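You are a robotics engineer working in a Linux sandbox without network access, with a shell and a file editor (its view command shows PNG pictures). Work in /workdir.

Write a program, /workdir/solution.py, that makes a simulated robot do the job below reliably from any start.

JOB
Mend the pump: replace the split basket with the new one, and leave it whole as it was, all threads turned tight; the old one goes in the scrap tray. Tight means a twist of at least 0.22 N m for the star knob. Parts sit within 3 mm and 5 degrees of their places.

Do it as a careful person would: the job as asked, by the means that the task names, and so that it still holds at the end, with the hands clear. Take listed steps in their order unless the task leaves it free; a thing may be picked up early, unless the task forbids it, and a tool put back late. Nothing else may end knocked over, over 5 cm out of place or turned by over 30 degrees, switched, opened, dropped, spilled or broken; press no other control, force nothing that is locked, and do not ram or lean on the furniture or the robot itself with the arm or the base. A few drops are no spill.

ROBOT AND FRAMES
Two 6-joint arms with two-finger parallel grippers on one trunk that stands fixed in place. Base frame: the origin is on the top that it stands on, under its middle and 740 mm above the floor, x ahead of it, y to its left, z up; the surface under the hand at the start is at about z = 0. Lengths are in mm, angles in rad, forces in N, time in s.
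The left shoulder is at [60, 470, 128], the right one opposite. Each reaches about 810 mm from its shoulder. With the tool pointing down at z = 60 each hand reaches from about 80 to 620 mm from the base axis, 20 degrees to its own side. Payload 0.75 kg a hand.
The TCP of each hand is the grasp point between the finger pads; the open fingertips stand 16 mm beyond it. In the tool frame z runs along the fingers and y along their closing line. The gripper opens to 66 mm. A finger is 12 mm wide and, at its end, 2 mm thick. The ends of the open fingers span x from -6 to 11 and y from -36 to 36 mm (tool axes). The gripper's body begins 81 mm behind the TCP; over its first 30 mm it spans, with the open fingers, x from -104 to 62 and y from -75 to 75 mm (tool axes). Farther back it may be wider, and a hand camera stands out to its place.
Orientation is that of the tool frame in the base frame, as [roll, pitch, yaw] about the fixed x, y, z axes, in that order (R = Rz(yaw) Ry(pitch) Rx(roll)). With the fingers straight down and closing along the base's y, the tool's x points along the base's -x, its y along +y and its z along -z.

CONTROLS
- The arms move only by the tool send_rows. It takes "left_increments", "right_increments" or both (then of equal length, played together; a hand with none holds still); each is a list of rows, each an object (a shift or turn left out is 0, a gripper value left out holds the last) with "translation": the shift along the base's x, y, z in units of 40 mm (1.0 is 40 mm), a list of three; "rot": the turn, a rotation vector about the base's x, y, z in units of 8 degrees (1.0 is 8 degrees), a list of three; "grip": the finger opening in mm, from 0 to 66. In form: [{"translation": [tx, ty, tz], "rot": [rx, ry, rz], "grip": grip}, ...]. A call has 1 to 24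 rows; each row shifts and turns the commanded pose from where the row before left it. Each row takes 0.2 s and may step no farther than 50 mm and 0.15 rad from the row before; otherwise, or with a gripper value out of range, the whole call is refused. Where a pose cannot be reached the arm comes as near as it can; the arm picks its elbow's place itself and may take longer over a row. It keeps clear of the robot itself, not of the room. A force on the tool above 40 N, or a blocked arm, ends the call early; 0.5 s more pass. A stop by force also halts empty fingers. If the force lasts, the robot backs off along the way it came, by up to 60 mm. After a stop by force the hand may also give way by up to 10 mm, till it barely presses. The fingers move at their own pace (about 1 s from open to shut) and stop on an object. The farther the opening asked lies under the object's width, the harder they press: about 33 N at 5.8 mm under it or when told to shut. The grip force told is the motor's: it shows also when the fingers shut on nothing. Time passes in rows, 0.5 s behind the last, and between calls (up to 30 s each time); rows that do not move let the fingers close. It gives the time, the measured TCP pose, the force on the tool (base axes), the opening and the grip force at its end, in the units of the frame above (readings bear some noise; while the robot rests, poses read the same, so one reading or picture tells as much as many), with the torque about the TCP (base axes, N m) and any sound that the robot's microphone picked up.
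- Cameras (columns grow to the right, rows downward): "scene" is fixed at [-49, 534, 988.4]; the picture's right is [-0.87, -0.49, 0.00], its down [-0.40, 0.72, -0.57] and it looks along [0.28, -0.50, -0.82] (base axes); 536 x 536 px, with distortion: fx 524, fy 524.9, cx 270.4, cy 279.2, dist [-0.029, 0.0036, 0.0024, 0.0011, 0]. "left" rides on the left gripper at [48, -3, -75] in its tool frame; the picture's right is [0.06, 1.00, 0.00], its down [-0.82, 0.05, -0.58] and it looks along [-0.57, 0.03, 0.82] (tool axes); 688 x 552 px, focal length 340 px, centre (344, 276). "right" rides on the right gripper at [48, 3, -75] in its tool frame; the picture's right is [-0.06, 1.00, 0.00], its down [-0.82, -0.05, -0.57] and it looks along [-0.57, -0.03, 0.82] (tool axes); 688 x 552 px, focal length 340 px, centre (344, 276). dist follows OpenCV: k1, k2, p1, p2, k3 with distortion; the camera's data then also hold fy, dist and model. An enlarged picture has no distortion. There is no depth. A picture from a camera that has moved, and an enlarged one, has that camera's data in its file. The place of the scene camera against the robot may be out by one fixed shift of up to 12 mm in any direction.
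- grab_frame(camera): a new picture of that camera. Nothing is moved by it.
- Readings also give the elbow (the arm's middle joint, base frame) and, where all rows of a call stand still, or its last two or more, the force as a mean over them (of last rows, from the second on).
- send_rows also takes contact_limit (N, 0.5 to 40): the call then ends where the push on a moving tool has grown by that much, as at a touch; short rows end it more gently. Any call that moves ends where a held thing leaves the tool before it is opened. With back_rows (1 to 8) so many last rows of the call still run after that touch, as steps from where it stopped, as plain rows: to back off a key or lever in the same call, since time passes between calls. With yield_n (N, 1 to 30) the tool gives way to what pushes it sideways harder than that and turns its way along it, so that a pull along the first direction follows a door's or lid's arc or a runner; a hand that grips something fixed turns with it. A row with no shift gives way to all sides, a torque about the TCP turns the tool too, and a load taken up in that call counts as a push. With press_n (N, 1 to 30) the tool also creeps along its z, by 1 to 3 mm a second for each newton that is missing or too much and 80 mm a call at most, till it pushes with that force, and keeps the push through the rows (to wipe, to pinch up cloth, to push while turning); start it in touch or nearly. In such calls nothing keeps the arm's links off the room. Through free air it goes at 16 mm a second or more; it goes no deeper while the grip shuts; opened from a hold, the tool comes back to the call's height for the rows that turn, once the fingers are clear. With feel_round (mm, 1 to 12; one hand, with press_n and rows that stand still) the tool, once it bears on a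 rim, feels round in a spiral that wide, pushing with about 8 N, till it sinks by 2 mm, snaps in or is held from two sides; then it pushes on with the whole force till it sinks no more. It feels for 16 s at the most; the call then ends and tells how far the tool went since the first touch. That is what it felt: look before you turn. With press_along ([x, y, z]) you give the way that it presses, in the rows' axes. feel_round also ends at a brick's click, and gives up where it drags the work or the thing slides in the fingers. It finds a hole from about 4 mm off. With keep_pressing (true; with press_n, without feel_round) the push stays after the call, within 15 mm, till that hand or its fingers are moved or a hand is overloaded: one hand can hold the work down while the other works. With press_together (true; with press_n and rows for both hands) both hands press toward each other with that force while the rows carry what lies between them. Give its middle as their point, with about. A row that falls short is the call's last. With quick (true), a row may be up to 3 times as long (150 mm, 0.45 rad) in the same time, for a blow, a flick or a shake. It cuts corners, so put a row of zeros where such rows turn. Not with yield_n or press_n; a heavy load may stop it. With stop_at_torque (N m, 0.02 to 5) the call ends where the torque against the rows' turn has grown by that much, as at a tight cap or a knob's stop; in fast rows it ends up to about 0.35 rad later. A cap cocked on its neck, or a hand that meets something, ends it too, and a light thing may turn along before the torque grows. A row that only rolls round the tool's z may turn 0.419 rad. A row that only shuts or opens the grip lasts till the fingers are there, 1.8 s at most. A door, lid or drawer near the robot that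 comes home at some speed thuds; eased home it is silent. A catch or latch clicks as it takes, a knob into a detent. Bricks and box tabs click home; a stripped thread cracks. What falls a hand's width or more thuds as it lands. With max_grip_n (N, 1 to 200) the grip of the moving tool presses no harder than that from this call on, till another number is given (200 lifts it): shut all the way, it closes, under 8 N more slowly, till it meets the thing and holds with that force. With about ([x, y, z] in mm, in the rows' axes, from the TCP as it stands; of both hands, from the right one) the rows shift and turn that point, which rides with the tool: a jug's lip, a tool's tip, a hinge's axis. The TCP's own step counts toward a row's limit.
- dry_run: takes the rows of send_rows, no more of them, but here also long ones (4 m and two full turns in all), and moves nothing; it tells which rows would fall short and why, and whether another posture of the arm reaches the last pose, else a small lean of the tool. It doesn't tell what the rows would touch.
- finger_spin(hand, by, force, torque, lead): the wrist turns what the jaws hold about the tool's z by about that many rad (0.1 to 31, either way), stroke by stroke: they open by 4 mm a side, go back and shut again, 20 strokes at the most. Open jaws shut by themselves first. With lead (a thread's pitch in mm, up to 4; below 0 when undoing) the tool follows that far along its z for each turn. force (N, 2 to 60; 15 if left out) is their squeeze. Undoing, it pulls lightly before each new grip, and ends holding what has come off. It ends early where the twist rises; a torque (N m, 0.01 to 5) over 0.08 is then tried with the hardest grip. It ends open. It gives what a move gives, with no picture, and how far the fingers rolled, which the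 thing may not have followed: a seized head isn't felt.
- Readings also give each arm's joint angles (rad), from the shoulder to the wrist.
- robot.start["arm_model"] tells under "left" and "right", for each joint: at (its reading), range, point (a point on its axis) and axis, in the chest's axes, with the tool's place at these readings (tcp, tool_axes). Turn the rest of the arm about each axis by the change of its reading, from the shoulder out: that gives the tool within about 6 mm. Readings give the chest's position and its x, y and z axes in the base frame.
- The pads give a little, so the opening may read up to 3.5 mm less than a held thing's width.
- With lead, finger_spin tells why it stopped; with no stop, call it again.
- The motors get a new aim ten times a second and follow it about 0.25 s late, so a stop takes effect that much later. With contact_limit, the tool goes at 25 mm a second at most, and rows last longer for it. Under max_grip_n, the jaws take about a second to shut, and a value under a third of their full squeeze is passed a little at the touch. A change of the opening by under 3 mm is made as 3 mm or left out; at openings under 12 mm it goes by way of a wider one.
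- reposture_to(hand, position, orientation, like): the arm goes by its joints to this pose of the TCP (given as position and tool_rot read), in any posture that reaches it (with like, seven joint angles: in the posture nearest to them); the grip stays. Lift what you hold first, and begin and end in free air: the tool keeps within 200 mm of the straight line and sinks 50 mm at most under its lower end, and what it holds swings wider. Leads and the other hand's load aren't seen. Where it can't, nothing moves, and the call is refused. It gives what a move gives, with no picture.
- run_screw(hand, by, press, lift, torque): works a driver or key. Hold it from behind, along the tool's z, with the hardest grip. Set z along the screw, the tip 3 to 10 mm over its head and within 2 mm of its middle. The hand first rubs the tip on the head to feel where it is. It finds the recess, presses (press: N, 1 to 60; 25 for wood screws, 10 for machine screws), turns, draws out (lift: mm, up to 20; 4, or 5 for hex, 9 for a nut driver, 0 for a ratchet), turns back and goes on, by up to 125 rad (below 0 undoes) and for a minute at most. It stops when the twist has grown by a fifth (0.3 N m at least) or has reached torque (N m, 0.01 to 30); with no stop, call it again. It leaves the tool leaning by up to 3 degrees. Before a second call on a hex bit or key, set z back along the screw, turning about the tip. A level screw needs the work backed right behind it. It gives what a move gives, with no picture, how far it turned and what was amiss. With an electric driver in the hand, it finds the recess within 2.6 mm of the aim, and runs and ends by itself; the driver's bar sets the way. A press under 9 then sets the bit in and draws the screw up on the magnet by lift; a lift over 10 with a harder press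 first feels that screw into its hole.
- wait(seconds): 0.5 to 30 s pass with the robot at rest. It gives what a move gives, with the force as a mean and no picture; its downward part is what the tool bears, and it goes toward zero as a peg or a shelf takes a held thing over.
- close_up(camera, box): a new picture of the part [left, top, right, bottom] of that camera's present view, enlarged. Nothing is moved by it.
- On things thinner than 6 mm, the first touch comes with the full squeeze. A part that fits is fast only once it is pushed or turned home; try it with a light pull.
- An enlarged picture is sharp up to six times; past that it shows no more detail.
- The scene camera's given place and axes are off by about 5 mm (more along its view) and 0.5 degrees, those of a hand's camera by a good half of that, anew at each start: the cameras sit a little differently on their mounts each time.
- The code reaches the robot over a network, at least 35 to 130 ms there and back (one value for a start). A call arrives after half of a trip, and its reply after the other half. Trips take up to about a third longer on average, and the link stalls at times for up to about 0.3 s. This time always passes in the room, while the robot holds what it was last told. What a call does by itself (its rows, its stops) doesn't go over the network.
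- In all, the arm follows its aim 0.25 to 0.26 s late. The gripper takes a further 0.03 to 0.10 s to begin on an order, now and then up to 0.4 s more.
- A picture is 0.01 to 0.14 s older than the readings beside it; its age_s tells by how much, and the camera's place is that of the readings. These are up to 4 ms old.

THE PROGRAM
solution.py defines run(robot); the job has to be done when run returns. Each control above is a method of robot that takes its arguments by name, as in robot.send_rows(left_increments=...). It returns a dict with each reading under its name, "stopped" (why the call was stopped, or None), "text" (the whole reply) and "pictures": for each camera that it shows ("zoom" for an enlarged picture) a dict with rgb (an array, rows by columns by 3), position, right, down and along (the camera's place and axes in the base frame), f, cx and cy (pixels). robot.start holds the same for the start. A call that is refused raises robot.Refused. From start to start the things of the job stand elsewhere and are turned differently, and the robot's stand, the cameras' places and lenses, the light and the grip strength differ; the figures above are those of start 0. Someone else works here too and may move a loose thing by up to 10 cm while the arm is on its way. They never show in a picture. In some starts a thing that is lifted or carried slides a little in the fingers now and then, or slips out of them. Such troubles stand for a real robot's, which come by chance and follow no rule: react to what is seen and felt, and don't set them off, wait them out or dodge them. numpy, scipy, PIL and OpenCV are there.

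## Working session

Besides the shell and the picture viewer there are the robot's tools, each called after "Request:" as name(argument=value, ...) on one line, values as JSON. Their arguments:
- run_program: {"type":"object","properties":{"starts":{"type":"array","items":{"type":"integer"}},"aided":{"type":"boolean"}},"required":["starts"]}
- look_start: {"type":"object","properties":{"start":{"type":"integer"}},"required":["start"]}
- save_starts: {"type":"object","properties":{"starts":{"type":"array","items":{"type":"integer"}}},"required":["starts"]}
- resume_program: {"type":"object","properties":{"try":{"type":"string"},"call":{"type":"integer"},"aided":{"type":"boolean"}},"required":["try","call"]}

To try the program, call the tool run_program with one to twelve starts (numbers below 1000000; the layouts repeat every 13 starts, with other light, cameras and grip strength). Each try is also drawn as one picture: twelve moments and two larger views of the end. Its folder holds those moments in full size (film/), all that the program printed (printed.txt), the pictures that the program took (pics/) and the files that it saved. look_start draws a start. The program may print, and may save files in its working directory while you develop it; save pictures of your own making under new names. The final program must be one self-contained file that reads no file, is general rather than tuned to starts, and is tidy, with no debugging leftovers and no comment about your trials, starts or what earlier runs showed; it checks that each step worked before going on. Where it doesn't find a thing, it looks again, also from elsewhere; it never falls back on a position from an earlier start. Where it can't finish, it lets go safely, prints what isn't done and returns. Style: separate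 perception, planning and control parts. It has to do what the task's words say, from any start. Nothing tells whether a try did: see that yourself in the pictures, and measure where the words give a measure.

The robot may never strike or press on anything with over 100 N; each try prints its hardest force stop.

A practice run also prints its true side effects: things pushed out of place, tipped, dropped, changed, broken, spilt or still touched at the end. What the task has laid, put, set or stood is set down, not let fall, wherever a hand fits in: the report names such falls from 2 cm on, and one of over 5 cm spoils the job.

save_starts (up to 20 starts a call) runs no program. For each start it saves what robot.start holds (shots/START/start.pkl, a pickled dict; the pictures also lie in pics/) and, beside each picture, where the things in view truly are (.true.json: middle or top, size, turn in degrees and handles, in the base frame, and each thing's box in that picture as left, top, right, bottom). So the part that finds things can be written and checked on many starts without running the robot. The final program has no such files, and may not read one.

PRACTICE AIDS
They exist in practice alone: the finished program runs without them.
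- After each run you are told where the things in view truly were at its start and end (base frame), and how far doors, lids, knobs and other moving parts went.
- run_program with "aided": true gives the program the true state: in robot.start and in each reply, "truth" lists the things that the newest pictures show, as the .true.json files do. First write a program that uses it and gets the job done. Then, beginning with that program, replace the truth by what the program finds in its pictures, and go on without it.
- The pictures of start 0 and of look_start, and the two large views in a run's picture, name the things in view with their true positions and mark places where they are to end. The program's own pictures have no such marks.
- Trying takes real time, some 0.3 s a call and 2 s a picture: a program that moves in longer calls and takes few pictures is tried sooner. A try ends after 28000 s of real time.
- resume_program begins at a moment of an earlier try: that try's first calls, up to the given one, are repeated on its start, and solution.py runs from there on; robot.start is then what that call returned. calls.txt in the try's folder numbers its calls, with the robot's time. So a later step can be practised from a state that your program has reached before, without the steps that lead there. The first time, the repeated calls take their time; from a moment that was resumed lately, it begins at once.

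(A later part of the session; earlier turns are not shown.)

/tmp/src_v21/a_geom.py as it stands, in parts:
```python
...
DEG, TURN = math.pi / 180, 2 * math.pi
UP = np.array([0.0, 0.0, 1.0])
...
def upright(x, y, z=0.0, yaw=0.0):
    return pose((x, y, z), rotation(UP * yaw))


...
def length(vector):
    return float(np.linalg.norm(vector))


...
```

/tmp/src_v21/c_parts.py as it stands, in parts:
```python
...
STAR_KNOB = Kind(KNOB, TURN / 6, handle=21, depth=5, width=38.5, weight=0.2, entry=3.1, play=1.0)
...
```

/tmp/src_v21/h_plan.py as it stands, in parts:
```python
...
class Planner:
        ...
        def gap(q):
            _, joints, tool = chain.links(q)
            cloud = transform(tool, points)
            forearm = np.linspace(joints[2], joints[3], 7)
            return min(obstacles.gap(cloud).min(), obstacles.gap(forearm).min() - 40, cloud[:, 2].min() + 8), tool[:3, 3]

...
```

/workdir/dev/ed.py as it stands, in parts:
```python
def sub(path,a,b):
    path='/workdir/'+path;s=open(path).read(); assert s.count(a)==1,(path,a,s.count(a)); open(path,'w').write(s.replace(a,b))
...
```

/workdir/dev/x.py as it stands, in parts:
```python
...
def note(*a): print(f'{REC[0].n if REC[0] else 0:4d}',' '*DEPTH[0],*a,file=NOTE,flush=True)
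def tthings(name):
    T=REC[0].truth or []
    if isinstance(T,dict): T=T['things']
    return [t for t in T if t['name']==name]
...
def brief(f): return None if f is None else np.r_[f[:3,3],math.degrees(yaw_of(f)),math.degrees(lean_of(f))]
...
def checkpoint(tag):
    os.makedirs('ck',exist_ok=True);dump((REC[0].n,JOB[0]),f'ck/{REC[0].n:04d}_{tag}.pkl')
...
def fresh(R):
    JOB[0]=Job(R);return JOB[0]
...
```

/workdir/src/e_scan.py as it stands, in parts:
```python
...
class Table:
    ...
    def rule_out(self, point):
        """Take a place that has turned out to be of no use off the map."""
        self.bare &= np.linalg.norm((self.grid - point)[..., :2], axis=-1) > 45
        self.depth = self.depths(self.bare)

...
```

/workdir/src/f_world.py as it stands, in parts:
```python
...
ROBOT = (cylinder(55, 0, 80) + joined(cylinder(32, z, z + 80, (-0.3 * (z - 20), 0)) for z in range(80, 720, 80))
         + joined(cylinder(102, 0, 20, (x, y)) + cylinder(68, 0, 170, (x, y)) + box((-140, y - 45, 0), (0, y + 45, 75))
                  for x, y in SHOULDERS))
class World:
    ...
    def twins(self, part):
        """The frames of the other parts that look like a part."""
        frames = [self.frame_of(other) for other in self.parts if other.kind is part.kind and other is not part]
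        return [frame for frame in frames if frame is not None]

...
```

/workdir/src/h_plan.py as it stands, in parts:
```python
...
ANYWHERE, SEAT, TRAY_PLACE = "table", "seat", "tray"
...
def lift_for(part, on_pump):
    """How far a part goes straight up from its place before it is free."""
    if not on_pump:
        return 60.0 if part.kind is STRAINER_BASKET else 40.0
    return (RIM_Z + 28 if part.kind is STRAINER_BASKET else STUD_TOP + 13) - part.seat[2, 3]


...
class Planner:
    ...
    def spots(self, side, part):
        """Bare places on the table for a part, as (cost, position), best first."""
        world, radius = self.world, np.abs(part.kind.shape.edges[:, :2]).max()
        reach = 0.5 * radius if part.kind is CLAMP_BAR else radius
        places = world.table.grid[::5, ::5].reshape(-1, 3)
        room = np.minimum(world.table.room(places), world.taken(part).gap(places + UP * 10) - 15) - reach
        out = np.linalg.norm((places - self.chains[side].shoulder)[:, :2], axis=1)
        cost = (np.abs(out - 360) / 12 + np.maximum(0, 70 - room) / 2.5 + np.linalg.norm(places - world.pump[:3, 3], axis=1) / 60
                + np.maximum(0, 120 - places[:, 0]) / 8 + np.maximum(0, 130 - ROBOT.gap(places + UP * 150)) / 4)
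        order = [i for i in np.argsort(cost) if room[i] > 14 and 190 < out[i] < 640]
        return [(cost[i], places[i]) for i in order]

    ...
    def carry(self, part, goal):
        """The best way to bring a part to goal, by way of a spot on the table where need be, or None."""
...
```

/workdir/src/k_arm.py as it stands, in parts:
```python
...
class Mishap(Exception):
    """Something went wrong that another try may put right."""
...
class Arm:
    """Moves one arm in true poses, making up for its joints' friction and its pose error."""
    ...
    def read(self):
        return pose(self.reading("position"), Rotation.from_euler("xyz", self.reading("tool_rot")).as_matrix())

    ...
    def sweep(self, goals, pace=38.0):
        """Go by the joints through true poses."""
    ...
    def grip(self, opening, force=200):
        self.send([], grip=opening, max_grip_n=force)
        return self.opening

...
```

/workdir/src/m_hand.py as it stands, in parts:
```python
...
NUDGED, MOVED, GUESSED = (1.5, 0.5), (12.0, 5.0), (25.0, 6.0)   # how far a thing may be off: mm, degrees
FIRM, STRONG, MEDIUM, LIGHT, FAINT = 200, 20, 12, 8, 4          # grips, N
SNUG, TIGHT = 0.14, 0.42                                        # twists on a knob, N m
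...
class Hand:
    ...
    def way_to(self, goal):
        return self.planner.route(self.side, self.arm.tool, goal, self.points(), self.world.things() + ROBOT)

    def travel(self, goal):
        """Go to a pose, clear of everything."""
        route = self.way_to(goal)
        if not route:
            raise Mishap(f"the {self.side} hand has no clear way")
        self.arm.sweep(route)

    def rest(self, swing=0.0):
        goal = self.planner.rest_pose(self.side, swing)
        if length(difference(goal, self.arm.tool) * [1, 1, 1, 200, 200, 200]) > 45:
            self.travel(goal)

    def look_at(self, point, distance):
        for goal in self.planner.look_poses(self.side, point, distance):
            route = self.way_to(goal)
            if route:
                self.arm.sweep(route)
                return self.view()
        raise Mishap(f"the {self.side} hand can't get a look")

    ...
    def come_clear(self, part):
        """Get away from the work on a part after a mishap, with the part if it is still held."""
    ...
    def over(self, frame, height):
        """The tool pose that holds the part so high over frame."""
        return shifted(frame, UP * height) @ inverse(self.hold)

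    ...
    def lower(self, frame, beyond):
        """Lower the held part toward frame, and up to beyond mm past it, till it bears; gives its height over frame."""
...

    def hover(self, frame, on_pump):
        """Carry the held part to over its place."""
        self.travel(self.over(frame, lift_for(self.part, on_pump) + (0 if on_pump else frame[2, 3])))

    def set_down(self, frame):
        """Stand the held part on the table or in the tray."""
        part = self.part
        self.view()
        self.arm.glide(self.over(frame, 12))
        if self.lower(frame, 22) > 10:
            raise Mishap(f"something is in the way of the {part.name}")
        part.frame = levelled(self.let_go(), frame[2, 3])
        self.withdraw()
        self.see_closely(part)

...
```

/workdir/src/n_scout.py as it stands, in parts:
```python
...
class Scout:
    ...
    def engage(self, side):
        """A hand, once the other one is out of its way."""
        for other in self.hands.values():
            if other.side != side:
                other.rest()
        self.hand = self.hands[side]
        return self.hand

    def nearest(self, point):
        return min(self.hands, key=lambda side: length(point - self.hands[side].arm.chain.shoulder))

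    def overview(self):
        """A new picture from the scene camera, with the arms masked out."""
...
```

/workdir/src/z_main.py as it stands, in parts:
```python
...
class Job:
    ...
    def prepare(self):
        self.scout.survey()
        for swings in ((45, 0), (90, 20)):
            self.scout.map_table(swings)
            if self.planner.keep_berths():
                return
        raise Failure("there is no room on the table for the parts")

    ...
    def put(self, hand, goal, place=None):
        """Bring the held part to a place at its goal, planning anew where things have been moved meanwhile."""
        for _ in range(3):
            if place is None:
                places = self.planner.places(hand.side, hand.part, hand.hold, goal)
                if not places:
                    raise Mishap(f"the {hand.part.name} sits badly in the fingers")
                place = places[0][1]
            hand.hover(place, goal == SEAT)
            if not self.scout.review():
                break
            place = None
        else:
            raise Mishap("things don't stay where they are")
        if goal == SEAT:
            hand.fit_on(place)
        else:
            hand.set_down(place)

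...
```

View /tmp/a.png

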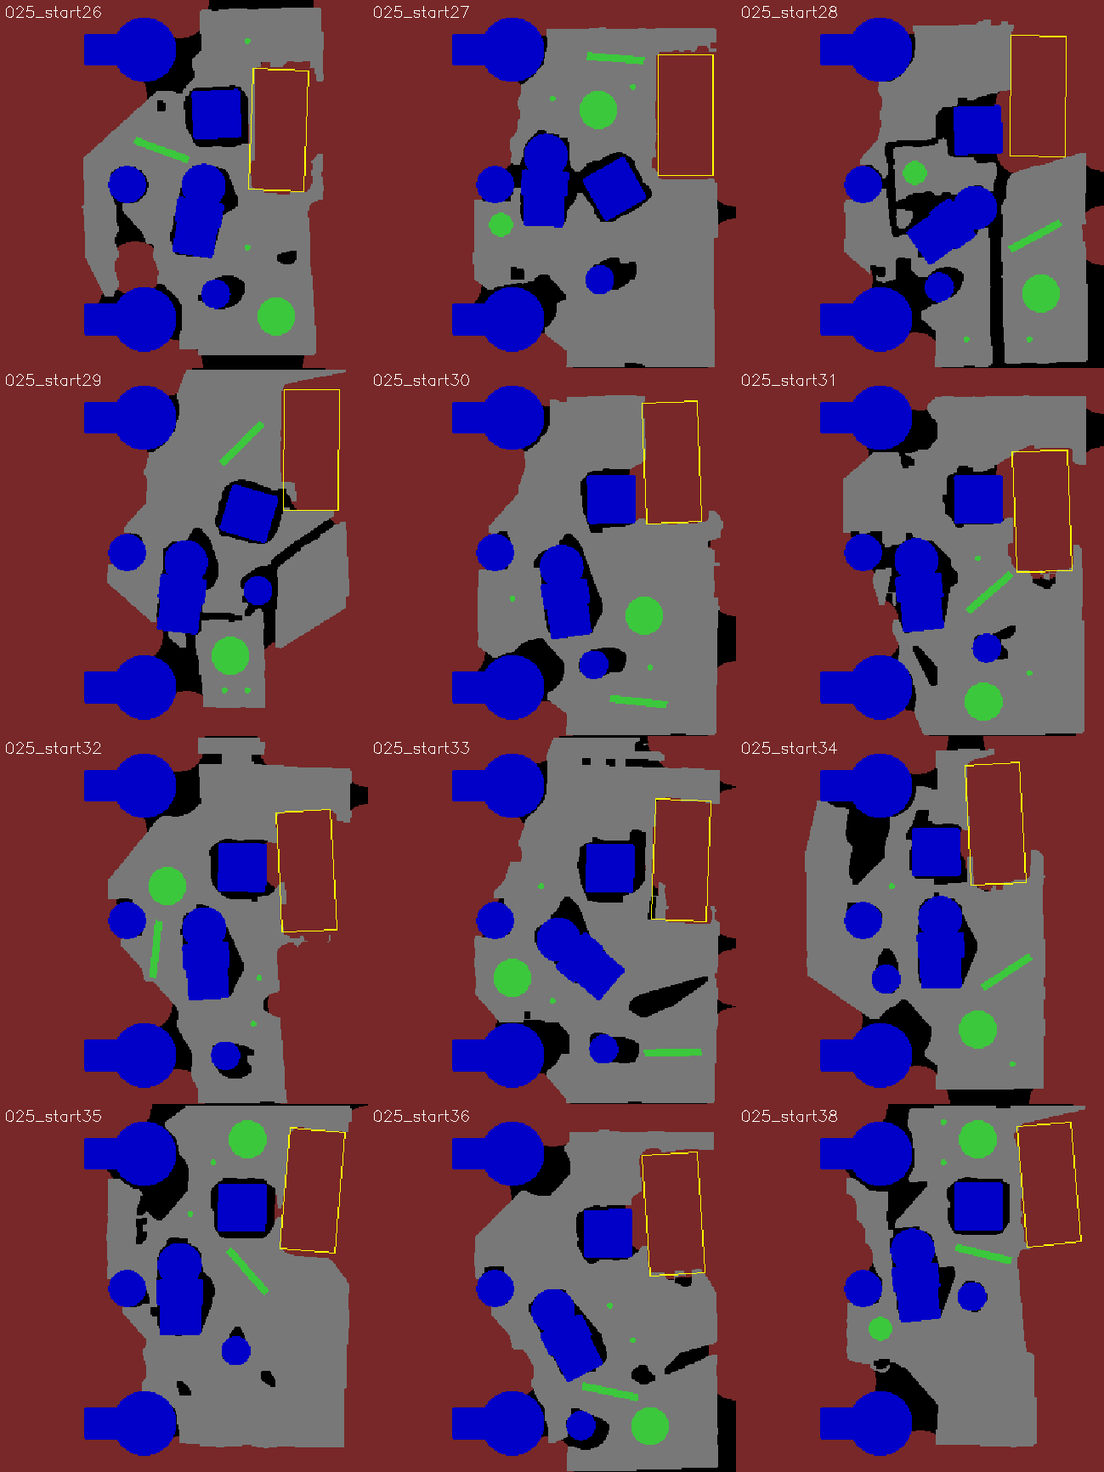

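```bash
cd /workdir; grep -h -A12 "# set_down" runs/025_*/notes.txt | grep lowered | awk '{print $3}' | sort -n | tr '\n' ' '; cat > /tmp/e1.py <<'E'
exec(open('/workdir/dev/ed.py').read())
sub('src/h_plan.py','''        cost = (np.abs(out - 360) / 12 + np.maximum(0, 70 - room) / 2.5 + np.linalg.norm(places - world.pump[:3, 3], axis=1) / 60
                + np.maximum(0, 120 - places[:, 0]) / 8 + np.maximum(0, 130 - ROBOT.gap(places + UP * 150)) / 4)''','''        excess = [(70 - room) / 2.5, (120 - places[:, 0]) / 8, (np.abs(places[:, 1]) - 430) / 12,
                  (130 - ROBOT.gap(places + UP * 150)) / 4]
        cost = np.abs(out - 360) / 12 + np.linalg.norm(places - world.pump[:3, 3], axis=1) / 60 + np.maximum(excess, 0).sum(0)''')
sub('src/m_hand.py','''        if self.lower(frame, 22) > 10:
            raise Mishap(f"something is in the way of the {part.name}")
''','''        if not -14 < self.lower(frame, 22) < 10:
            self.world.table.rule_out(frame[:3, 3])
            raise Mishap(f"the {part.name} finds no stand there")
''')
sub('src/m_hand.py','''    def hover(self, frame, on_pump):
        """Carry the held part to over its place."""
        self.travel(self.over(frame, lift_for(self.part, on_pump) + (0 if on_pump else frame[2, 3])))
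''','''    def hover(self, places, on_pump):
        """Carry the held part to over the first of the places to which there is a way; gives that one."""
        for frame in places[:12]:
            route = self.way_to(self.over(frame, lift_for(self.part, on_pump) + (0 if on_pump else frame[2, 3])))
            if route:
                self.arm.sweep(route)
                return frame
        raise Mishap(f"the {self.side} hand can't get to a place for the {self.part.name}")
''')
sub('src/z_main.py','''            if place is None:
                places = self.planner.places(hand.side, hand.part, hand.hold, goal)
                if not places:
                    raise Mishap(f"the {hand.part.name} sits badly in the fingers")
                place = places[0][1]
            hand.hover(place, goal == SEAT)
''','''            places = [place] if place is not None else [frame for _, frame in self.planner.places(hand.side, hand.part, hand.hold, goal)]
            place = hand.hover(places, goal == SEAT)
''')
sub('src/m_hand.py','FIRM, STRONG, MEDIUM, LIGHT, FAINT = 200, 20, 12, 8, 4 ','FIRM, STRONG, MEDIUM, LIGHT, FAINT = 200, 20, 12, 8, 2 ')
E
python /tmp/e1.py
cat > dev/inject.py <<'E'
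# dev only: lets a carried part go at a random moment
DROP=dict(when=lambda part:True,armed=False,rng=np.random.default_rng())
_hover=Hand.hover
def hover(s,places,on_pump):
    DROP['armed']=DROP['when'](s.part);DROP['name']=s.part.name
    try: return _hover(s,places,on_pump)
    finally: DROP['armed']=False
Hand.hover=hover
_send=Arm.send
def send(s,steps,grip=None,**o):
    if not DROP['armed'] or len(steps)<4: return _send(s,steps,grip,**o)
    DROP['armed']=False
    k=int(DROP['rng'].integers(0,len(steps)-2))
    rows=[{"translation":[float(v) for v in x[:3]/40],"rot":[float(v) for v in x[3:]/(8*DEG)]} for x in steps[:k+4]]
    rows[k]['grip']=min(66.,s.opening+20)
    at=s.aim[:3,3]+sum(x[:3] for x in steps[:k+1]);note('DROP',DROP['name'],'row',k,'of',len(steps),'at',at,'v',steps[k][:3]*5)
    for f in range(0,len(rows),24): s.reply=s.robot.send_rows(**{f"{s.side}_increments":rows[f:f+24]})
    s.aim=None;s.grip(0)
    raise Mishap('the held thing left the tool')
Arm.send=send
E
cat > dev/drops.py <<'E'
def landed(job,part):
    T=[t for t in tthings(part.name) if 'centre' in t]
    tw=[f[:3,3] for f in job.world.twins(part)] if part.kind is STAR_KNOB else []
    T=[t for t in T if all(length((np.array(t['centre'])-w)[:2])>22 for w in tw)]
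    return min(T,key=lambda t:length((np.array(t['centre'])-part.trail)[:2]),default=None)
def main(R):
    job=fresh(R);job.prepare();sc=job.scout
    for part,goal in job.steps[:6]:
        note('=====',part.name,goal)
        try: job.carry(part,goal)
        except (Mishap,Failure) as e:
            if 'left the tool' not in str(e):
                if part.mount is not None: return
                continue
            try:
                sc.hand.come_clear(part)
                for h in job.hands.values(): h.rest()
                sc.overview();checkpoint('dropscene');t=landed(job,part);note('SEEN scene pic',R.pics,t)
                for k,d in enumerate((400,280)):
                    p=part.trail*(1,1,0) if t is None or k==0 else np.array(t['centre'])
                    if p[2]<-50: break
                    with suppress(Mishap):
                        sc.engage(sc.nearest(p)).look_at(p,d);checkpoint('droplook');t=landed(job,part) or t;note('SEEN',sc.hand.side,'pic',R.pics,t)
                note('LANDED',part.name,'trail',part.trail,'pump',brief(job.world.pump),None if t is None else (t['centre'],t['yaw'],t['tilt'],t['foot_top_z']))
                if t is not None and -5<t['foot_top_z'][0]<40: part.frame=upright(*t['centre'][:2],0,t['yaw']*DEG)
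            except Mishap as e: note('X',e)
E
./mk.sh dev/inject.py dev/drops.py; python -c "import solution"; rm -f notes.txt
```

```text
-2.5 -2.0 -1.7 -1.7 -1.3 -1.2 -1.1 -1.0 -1.0 -1.0 -1.0 -0.9 -0.8 -0.8 -0.8 -0.8 -0.8 -0.7 -0.6 -0.6 -0.5 -0.5 -0.5 -0.5 -0.4 -0.4 -0.4 -0.3 -0.3 -0.3 -0.3 -0.3 -0.3 -0.3 -0.2 -0.2 -0.2 -0.2 -0.1 -0.0 0.0 0.1 0.1 0.1 0.1 0.2 0.2 0.3 0.3 0.5 0.6 1.1 1.4 1.8 
```

Request:
run_program(starts=[29,34,26,27,28,30,31,32,33,35,36,38], aided=true)

```text
start 29: the program ran to its end; ended at 528 s after 266 calls; force stops 0; side effects: pump basket old was dropped, not set down; picture: runs/026_start29/film.png
truly, at the start (base frame, mm): pool pump middle [199.0, -110.0, 117.0], turned -98.0 degrees; new basket middle [459.0, -138.0, 64.0], turned 78.0 degrees; strainer lid middle [209.0, -38.0, 184.0], turned -98.0 degrees; clamp bar middle [209.0, -38.0, 216.0], turned -8.0 degrees; star knob middle [126.0, -27.0, 237.0], turned -98.0 degrees; star knob middle [292.0, -49.0, 237.0], turned -98.0 degrees; split basket middle [209.0, -38.0, 117.0], turned -98.0 degrees; scrap tray top [431.0, 130.0, 4.0], turned 73.0 degrees; leaflet middle [644.0, 360.0, 133.0], turned -91.0 degrees
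truly, at the end (base frame, mm): pool pump middle [199.0, -110.0, 117.0], turned -97.0 degrees; new basket middle [518.0, -162.0, 46.0], turned -121.0 degrees; strainer lid middle [317.0, -206.0, 38.0], turned -133.0 degrees; clamp bar middle [421.0, 305.0, 7.0], turned 36.0 degrees; star knob middle [328.0, -212.0, 17.0], turned -80.0 degrees; star knob middle [482.0, -535.0, 15.0], turned 159.0 degrees; split basket middle [209.0, -39.0, 117.0], turned -106.0 degrees; scrap tray top [430.0, 131.0, 4.0], turned 73.0 degrees; scrap tray middle [430.0, 131.0, 18.0], turned 73.0 degrees; leaflet middle [644.0, 360.0, 133.0], turned -91.0 degrees
real 516 steps left 10

start 34: the program ran to its end; ended at 502 s after 168 calls; force stops 0; side effects: none; picture: runs/026_start34/film.png
truly, at the start (base frame, mm): pool pump middle [261.0, -70.0, 117.0], turned -90.0 degrees; new basket middle [76.0, -212.0, 64.0], turned 17.0 degrees; strainer lid middle [261.0, 3.0, 184.0], turned -90.0 degrees; clamp bar middle [261.0, 3.0, 216.0], turned 0.0 degrees; star knob middle [177.0, 3.0, 237.0], turned -90.0 degrees; star knob middle [345.0, 3.0, 237.0], turned -90.0 degrees; split basket middle [261.0, 3.0, 117.0], turned -90.0 degrees; scrap tray top [250.0, 235.0, 4.0], turned -90.0 degrees; leaflet middle [463.0, 339.0, 133.0], turned -87.0 degrees; garden sliding door middle [417.0, 813.0, 394.0], slid to 1250.0 (shut 0.0, open 1250.0); scrap tray middle [250.0, 235.0, 18.0], turned -90.0 degrees
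truly, at the end (base frame, mm): pool pump middle [254.0, -73.0, 117.0], turned -87.0 degrees; new basket middle [71.0, -218.0, 64.0], turned 12.0 degrees; strainer lid middle [249.0, 0.0, 184.0], turned -87.0 degrees; clamp bar middle [250.0, -1.0, 216.0], turned 3.0 degrees; star knob middle [165.0, -5.0, 240.0], turned -93.0 degrees; star knob middle [108.0, -149.0, 16.0], turned 170.0 degrees; split basket middle [250.0, 0.0, 117.0], turned -87.0 degrees; scrap tray top [251.0, 250.0, 4.0], turned -97.0 degrees; leaflet middle [463.0, 339.0, 133.0], turned -87.0 degrees; scrap tray middle [251.0, 250.0, 18.0], turned -97.0 degrees; garden sliding door middle [417.0, 813.0, 394.0], slid to 1250.0 (shut 0.0, open 1250.0)
truly, parts that move: garden sliding door slides from 0 (shut) to 1250 (open) mm: 1250 at the start, 1250 to 1250 on the way, 1250 at the end
real 589 steps left 10

start 26: the program ran to its end; ended at 801 s after 331 calls; force stops 0; side effects: none; picture: runs/026_start26/film.png
truly, at the start (base frame, mm): pool pump middle [240.0, -79.0, 117.0], turned -102.0 degrees; new basket middle [305.0, -381.0, 64.0], turned -6.0 degrees; strainer lid middle [255.0, -8.0, 184.0], turned -102.0 degrees; clamp bar middle [255.0, -8.0, 216.0], turned -12.0 degrees; star knob middle [173.0, 10.0, 237.0], turned -102.0 degrees; star knob middle [337.0, -25.0, 237.0], turned -102.0 degrees; split basket middle [255.0, -8.0, 117.0], turned -102.0 degrees; scrap tray top [300.0, 235.0, 4.0], turned -90.0 degrees; garden sliding door middle [467.0, 813.0, 394.0], slid to 1250.0 (shut 0.0, open 1250.0); scrap tray middle [300.0, 235.0, 18.0], turned -90.0 degrees; leaflet middle [529.0, 191.0, 133.0], turned -92.0 degrees
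truly, at the end (base frame, mm): pool pump middle [240.0, -79.0, 117.0], turned -102.0 degrees; new basket middle [305.0, -381.0, 64.0], turned -6.0 degrees; strainer lid middle [256.0, -8.0, 184.0], turned -106.0 degrees; clamp bar middle [149.0, 233.0, 13.0], turned 114.0 degrees; star knob middle [410.0, 208.0, 16.0], turned -175.0 degrees; star knob middle [408.0, -218.0, 15.0], turned -67.0 degrees; split basket middle [255.0, -8.0, 117.0], turned -102.0 degrees; scrap tray top [298.0, 235.0, 4.0], turned -90.0 degrees; garden sliding door middle [467.0, 813.0, 394.0], slid to 1250.0 (shut 0.0, open 1250.0); scrap tray middle [298.0, 235.0, 18.0], turned -90.0 degrees; leaflet middle [530.0, 191.0, 133.0], turned -92.0 degrees
truly, parts that move: garden sliding door slides from 0 (shut) to 1250 (open) mm: 1250 at the start, 1250 to 1250 on the way, 1250 at the end
real 805 steps left 10

start 27: the program ran to its end; ended at 523 s after 274 calls; force stops 0; side effects: pump knob on the floor; pump basket old was dropped, not set down; picture: runs/026_start27/film.png
truly, at the start (base frame, mm): pool pump middle [179.0, 27.0, 117.0], turned -92.0 degrees; new basket middle [367.0, -331.0, 64.0], turned -114.0 degrees; strainer lid middle [183.0, 100.0, 184.0], turned -92.0 degrees; clamp bar middle [183.0, 100.0, 216.0], turned -2.0 degrees; star knob middle [99.0, 103.0, 237.0], turned -92.0 degrees; star knob middle [266.0, 96.0, 237.0], turned -92.0 degrees; split basket middle [183.0, 100.0, 117.0], turned -92.0 degrees; scrap tray top [420.0, -12.0, 4.0], turned 120.0 degrees; scrap tray middle [420.0, -12.0, 18.0], turned 120.0 degrees
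truly, at the end (base frame, mm): pool pump middle [179.0, 27.0, 117.0], turned -92.0 degrees; new basket middle [282.0, -397.0, 46.0], turned -68.0 degrees; strainer lid middle [363.0, 212.0, 26.0], turned -91.0 degrees; clamp bar middle [431.0, 357.0, 7.0], turned -5.0 degrees; star knob middle [241.0, 399.0, 15.0], turned -61.0 degrees; split basket middle [182.0, 99.0, 117.0], turned -92.0 degrees; scrap tray top [420.0, -12.0, 4.0], turned 120.0 degrees; garden sliding door middle [567.0, 763.0, 394.0], slid to 1250.0 (shut 0.0, open 1250.0)
truly, parts that move: garden sliding door slides from 0 (shut) to 1250 (open) mm: 1250 at the start, 1250 to 1250 on the way, 1250 at the end
real 508 steps left 10

start 28: the program ran to its end; ended at 965 s after 383 calls; force stops 0; side effects: pump knob on the floor; pump basket old was dropped, not set down; pump lid was dropped, not set down; pump yoke was dropped, not set down; picture: runs/026_start28/film.png
truly, at the start (base frame, mm): pool pump middle [328.0, -125.0, 117.0], turned -146.0 degrees; new basket middle [264.0, -365.0, 64.0], turned 88.0 degrees; strainer lid middle [388.0, -84.0, 184.0], turned -146.0 degrees; clamp bar middle [388.0, -84.0, 216.0], turned -56.0 degrees; star knob middle [341.0, -14.0, 237.0], turned -146.0 degrees; star knob middle [436.0, -153.0, 237.0], turned -146.0 degrees; split basket middle [388.0, -84.0, 117.0], turned -146.0 degrees; scrap tray top [400.0, 185.0, 4.0], turned -90.0 degrees; garden sliding door middle [567.0, 763.0, 394.0], slid to 1250.0 (shut 0.0, open 1250.0); leaflet middle [612.0, 310.0, 133.0], turned -91.0 degrees; scrap tray middle [400.0, 185.0, 18.0], turned -90.0 degrees
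truly, at the end (base frame, mm): 
truly, parts that move: garden sliding door slides from 0 (shut) to 1250 (open) mm: 1250 at the start, 1250 to 1250 on the way, 1250 at the end
real 923 steps left 10

start 30: the program ran to its end; ended at 682 s after 295 calls; force stops 0; side effects: pump knob on the floor; pump basket old was dropped, not set down; picture: runs/026_start30/film.png
truly, at the start (base frame, mm): pool pump middle [236.0, -118.0, 117.0], turned -82.0 degrees; new basket middle [340.0, -390.0, 64.0], turned -94.0 degrees; strainer lid middle [226.0, -46.0, 184.0], turned -82.0 degrees; clamp bar middle [226.0, -46.0, 216.0], turned 8.0 degrees; star knob middle [143.0, -57.0, 237.0], turned -82.0 degrees; star knob middle [310.0, -35.0, 237.0], turned -82.0 degrees; split basket middle [226.0, -46.0, 117.0], turned -82.0 degrees; scrap tray top [400.0, 185.0, 4.0], turned -90.0 degrees; garden sliding door middle [567.0, 763.0, 394.0], slid to 1250.0 (shut 0.0, open 1250.0); leaflet middle [617.0, 316.0, 133.0], turned -88.0 degrees; scrap tray middle [400.0, 185.0, 18.0], turned -90.0 degrees
truly, at the end (base frame, mm): pool pump middle [236.0, -118.0, 117.0], turned -82.0 degrees; new basket middle [682.0, -551.0, 46.0], turned 12.0 degrees; strainer lid middle [437.0, -50.0, 26.0], turned -102.0 degrees; clamp bar middle [422.0, -202.0, 7.0], turned -3.0 degrees; star knob middle [-21.0, -283.0, 15.0], turned -144.0 degrees; split basket middle [366.0, 233.0, 65.0], turned 11.0 degrees; scrap tray top [399.0, 185.0, 4.0], turned -90.0 degrees; garden sliding door middle [567.0, 763.0, 394.0], slid to 1250.0 (shut 0.0, open 1250.0); leaflet middle [617.0, 316.0, 133.0], turned -88.0 degrees
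truly, parts that move: garden sliding door slides from 0 (shut) to 1250 (open) mm: 1250 at the start, 1250 to 1250 on the way, 1250 at the end
real 679 steps left 10

start 31: the program ran to its end; ended at 742 s after 314 calls; force stops 0; side effects: pump basket on the floor; pump basket old was dropped, not set down; pump yoke was dropped, not set down; pump lid was dropped, not set down; pump basket was dropped, not set down; picture: runs/026_start31/film.png
truly, at the start (base frame, mm): pool pump middle [191.0, -97.0, 117.0], turned -85.0 degrees; new basket middle [431.0, -334.0, 64.0], turned -77.0 degrees; strainer lid middle [184.0, -24.0, 184.0], turned -85.0 degrees; clamp bar middle [184.0, -24.0, 216.0], turned 5.0 degrees; star knob middle [101.0, -32.0, 237.0], turned -85.0 degrees; star knob middle [268.0, -16.0, 237.0], turned -85.0 degrees; split basket middle [184.0, -24.0, 117.0], turned -85.0 degrees; scrap tray top [400.0, 185.0, 4.0], turned -90.0 degrees; garden sliding door middle [567.0, 763.0, 394.0], slid to 1250.0 (shut 0.0, open 1250.0); scrap tray middle [400.0, 185.0, 18.0], turned -90.0 degrees
truly, at the end (base frame, mm): 
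truly, parts that move: garden sliding door slides from 0 (shut) to 1250 (open) mm: 1250 at the start, 1250 to 1250 on the way, 1250 at the end
real 738 steps left 10

start 32: the program ran to its end; ended at 748 s after 318 calls; force stops 0; side effects: pump knob on the floor; pump basket old was dropped, not set down; picture: runs/026_start32/film.png
truly, at the start (base frame, mm): pool pump middle [272.0, -103.0, 117.0], turned -85.0 degrees; new basket middle [339.0, -468.0, 64.0], turned -84.0 degrees; strainer lid middle [265.0, -30.0, 184.0], turned -85.0 degrees; clamp bar middle [265.0, -30.0, 216.0], turned 5.0 degrees; star knob middle [182.0, -38.0, 237.0], turned -85.0 degrees; star knob middle [349.0, -22.0, 237.0], turned -85.0 degrees; split basket middle [265.0, -30.0, 117.0], turned -85.0 degrees; scrap tray top [400.0, 185.0, 4.0], turned -90.0 degrees; garden sliding door middle [567.0, 763.0, 394.0], slid to 1250.0 (shut 0.0, open 1250.0); scrap tray middle [400.0, 185.0, 18.0], turned -90.0 degrees
truly, at the end (base frame, mm): pool pump middle [272.0, -103.0, 117.0], turned -85.0 degrees; new basket middle [497.0, -396.0, 46.0], turned -68.0 degrees; strainer lid middle [143.0, 113.0, 26.0], turned -97.0 degrees; clamp bar middle [285.0, -143.0, 181.0], turned 5.0 degrees; star knob middle [549.0, -60.0, 23.0], turned 127.0 degrees; split basket middle [247.0, 223.0, 45.0], turned 65.0 degrees; scrap tray top [400.0, 185.0, 4.0], turned -90.0 degrees; scrap tray middle [400.0, 185.0, 18.0], turned -90.0 degrees
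truly, parts that move: garden sliding door slides from 0 (shut) to 1250 (open) mm: 1250 at the start, 1250 to 1250 on the way, 1250 at the end
real 742 steps left 10

start 33: the program ran to its end; ended at 710 s after 297 calls; force stops 0; side effects: none; picture: runs/026_start33/film.png
truly, at the start (base frame, mm): pool pump middle [278.0, -112.0, 117.0], turned -39.0 degrees; new basket middle [382.0, -446.0, 64.0], turned 80.0 degrees; strainer lid middle [222.0, -66.0, 184.0], turned -39.0 degrees; clamp bar middle [222.0, -66.0, 216.0], turned 51.0 degrees; star knob middle [168.0, -131.0, 237.0], turned -39.0 degrees; star knob middle [275.0, -1.0, 237.0], turned -39.0 degrees; split basket middle [222.0, -66.0, 117.0], turned -39.0 degrees; scrap tray top [400.0, 185.0, 4.0], turned -90.0 degrees; garden sliding door middle [567.0, 763.0, 394.0], slid to 1250.0 (shut 0.0, open 1250.0); scrap tray middle [400.0, 185.0, 18.0], turned -90.0 degrees
truly, at the end (base frame, mm): pool pump middle [278.0, -112.0, 117.0], turned -39.0 degrees; new basket middle [377.0, -447.0, 64.0], turned 79.0 degrees; strainer lid middle [63.0, -188.0, 26.0], turned -16.0 degrees; clamp bar middle [526.0, -247.0, 7.0], turned 24.0 degrees; star knob middle [165.0, -316.0, 15.0], turned 61.0 degrees; star knob middle [140.0, 122.0, 15.0], turned 24.0 degrees; split basket middle [469.0, -90.0, 46.0], turned 20.0 degrees; scrap tray top [400.0, 185.0, 4.0], turned -90.0 degrees; garden sliding door middle [567.0, 763.0, 394.0], slid to 1250.0 (shut 0.0, open 1250.0)
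truly, parts that move: garden sliding door slides from 0 (shut) to 1250 (open) mm: 1250 at the start, 1250 to 1250 on the way, 1250 at the end
real 725 steps left 10

start 35: the program ran to its end; ended at 374 s after 186 calls; force stops 0; side effects: pump yoke is still touched; picture: runs/026_start35/film.png
truly, at the start (base frame, mm): pool pump middle [186.0, 13.0, 117.0], turned -88.0 degrees; new basket middle [383.0, -212.0, 64.0], turned -4.0 degrees; strainer lid middle [184.0, 86.0, 184.0], turned -88.0 degrees; clamp bar middle [184.0, 86.0, 216.0], turned 2.0 degrees; star knob middle [100.0, 83.0, 237.0], turned -88.0 degrees; star knob middle [268.0, 88.0, 237.0], turned -88.0 degrees; split basket middle [184.0, 86.0, 117.0], turned -88.0 degrees; scrap tray top [400.0, 285.0, 4.0], turned -90.0 degrees; scrap tray middle [400.0, 285.0, 18.0], turned -90.0 degrees
truly, at the end (base frame, mm): 
real 398 steps left 10

start 36: the program ran to its end; ended at 376 s after 185 calls; force stops 0; side effects: pump yoke is still touched; picture: runs/026_start36/film.png
truly, at the start (base frame, mm): pool pump middle [237.0, -148.0, 117.0], turned -63.0 degrees; new basket middle [296.0, -483.0, 64.0], turned -90.0 degrees; strainer lid middle [204.0, -83.0, 184.0], turned -63.0 degrees; clamp bar middle [204.0, -83.0, 216.0], turned 27.0 degrees; star knob middle [129.0, -121.0, 237.0], turned -63.0 degrees; star knob middle [280.0, -46.0, 237.0], turned -63.0 degrees; split basket middle [204.0, -83.0, 117.0], turned -63.0 degrees; scrap tray top [400.0, 185.0, 4.0], turned -90.0 degrees; garden sliding door middle [567.0, 763.0, 394.0], slid to 1250.0 (shut 0.0, open 1250.0); scrap tray middle [400.0, 185.0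, 18.0], turned -90.0 degrees; leaflet middle [624.0, 262.0, 133.0], turned -86.0 degrees
truly, at the end (base frame, mm): pool pump middle [237.0, -148.0, 117.0], turned -63.0 degrees; new basket middle [296.0, -483.0, 64.0], turned -90.0 degrees; strainer lid middle [204.0, -83.0, 184.0], turned -63.0 degrees; clamp bar middle [204.0, -83.0, 216.0], turned 27.0 degrees; star knob middle [694.0, 48.0, 17.0], turned -40.0 degrees; split basket middle [204.0, -83.0, 117.0], turned -63.0 degrees; scrap tray top [400.0, 185.0, 4.0], turned -90.0 degrees; scrap tray middle [400.0, 185.0, 18.0], turned -90.0 degrees; garden sliding door middle [567.0, 763.0, 394.0], slid to 1250.0 (shut 0.0, open 1250.0)
truly, parts that move: garden sliding door slides from 0 (shut) to 1250 (open) mm: 1250 at the start, 1250 to 1250 on the way, 1250 at the end
real 405 steps left 10

start 38: the program ran to its end; ended at 469 s after 251 calls; force stops 0; side effects: pump basket old was dropped, not set down; pump yoke was dropped, not set down; pump basket was dropped, not set down; pump lid was dropped, not set down; picture: runs/026_start38/film.png
truly, at the start (base frame, mm): pool pump middle [179.0, 60.0, 117.0], turned -83.0 degrees; new basket middle [376.0, -27.0, 64.0], turned 12.0 degrees; strainer lid middle [170.0, 132.0, 184.0], turned -83.0 degrees; clamp bar middle [170.0, 132.0, 216.0], turned 7.0 degrees; star knob middle [87.0, 122.0, 237.0], turned -83.0 degrees; star knob middle [253.0, 142.0, 237.0], turned -83.0 degrees; split basket middle [170.0, 132.0, 117.0], turned -83.0 degrees; scrap tray top [400.0, 285.0, 4.0], turned -90.0 degrees; scrap tray middle [400.0, 285.0, 18.0], turned -90.0 degrees
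truly, at the end (base frame, mm): pool pump middle [179.0, 60.0, 117.0], turned -83.0 degrees; new basket middle [5.0, -232.0, 46.0], turned 133.0 degrees; strainer lid middle [281.0, 392.0, 38.0], turned 29.0 degrees; clamp bar middle [360.0, 162.0, 7.0], turned -4.0 degrees; star knob middle [192.0, 210.0, 16.0], turned -107.0 degrees; star knob middle [475.0, 53.0, 15.0], turned 107.0 degrees; split basket middle [278.0, 270.0, 64.0], turned -59.0 degrees; scrap tray top [406.0, 280.0, 4.0], turned -91.0 degrees; scrap tray middle [406.0, 280.0, 18.0], turned -91.0 degrees; leaflet middle [650.0, 365.0, 133.0], turned -85.0 degrees
real 478 steps left 10
```

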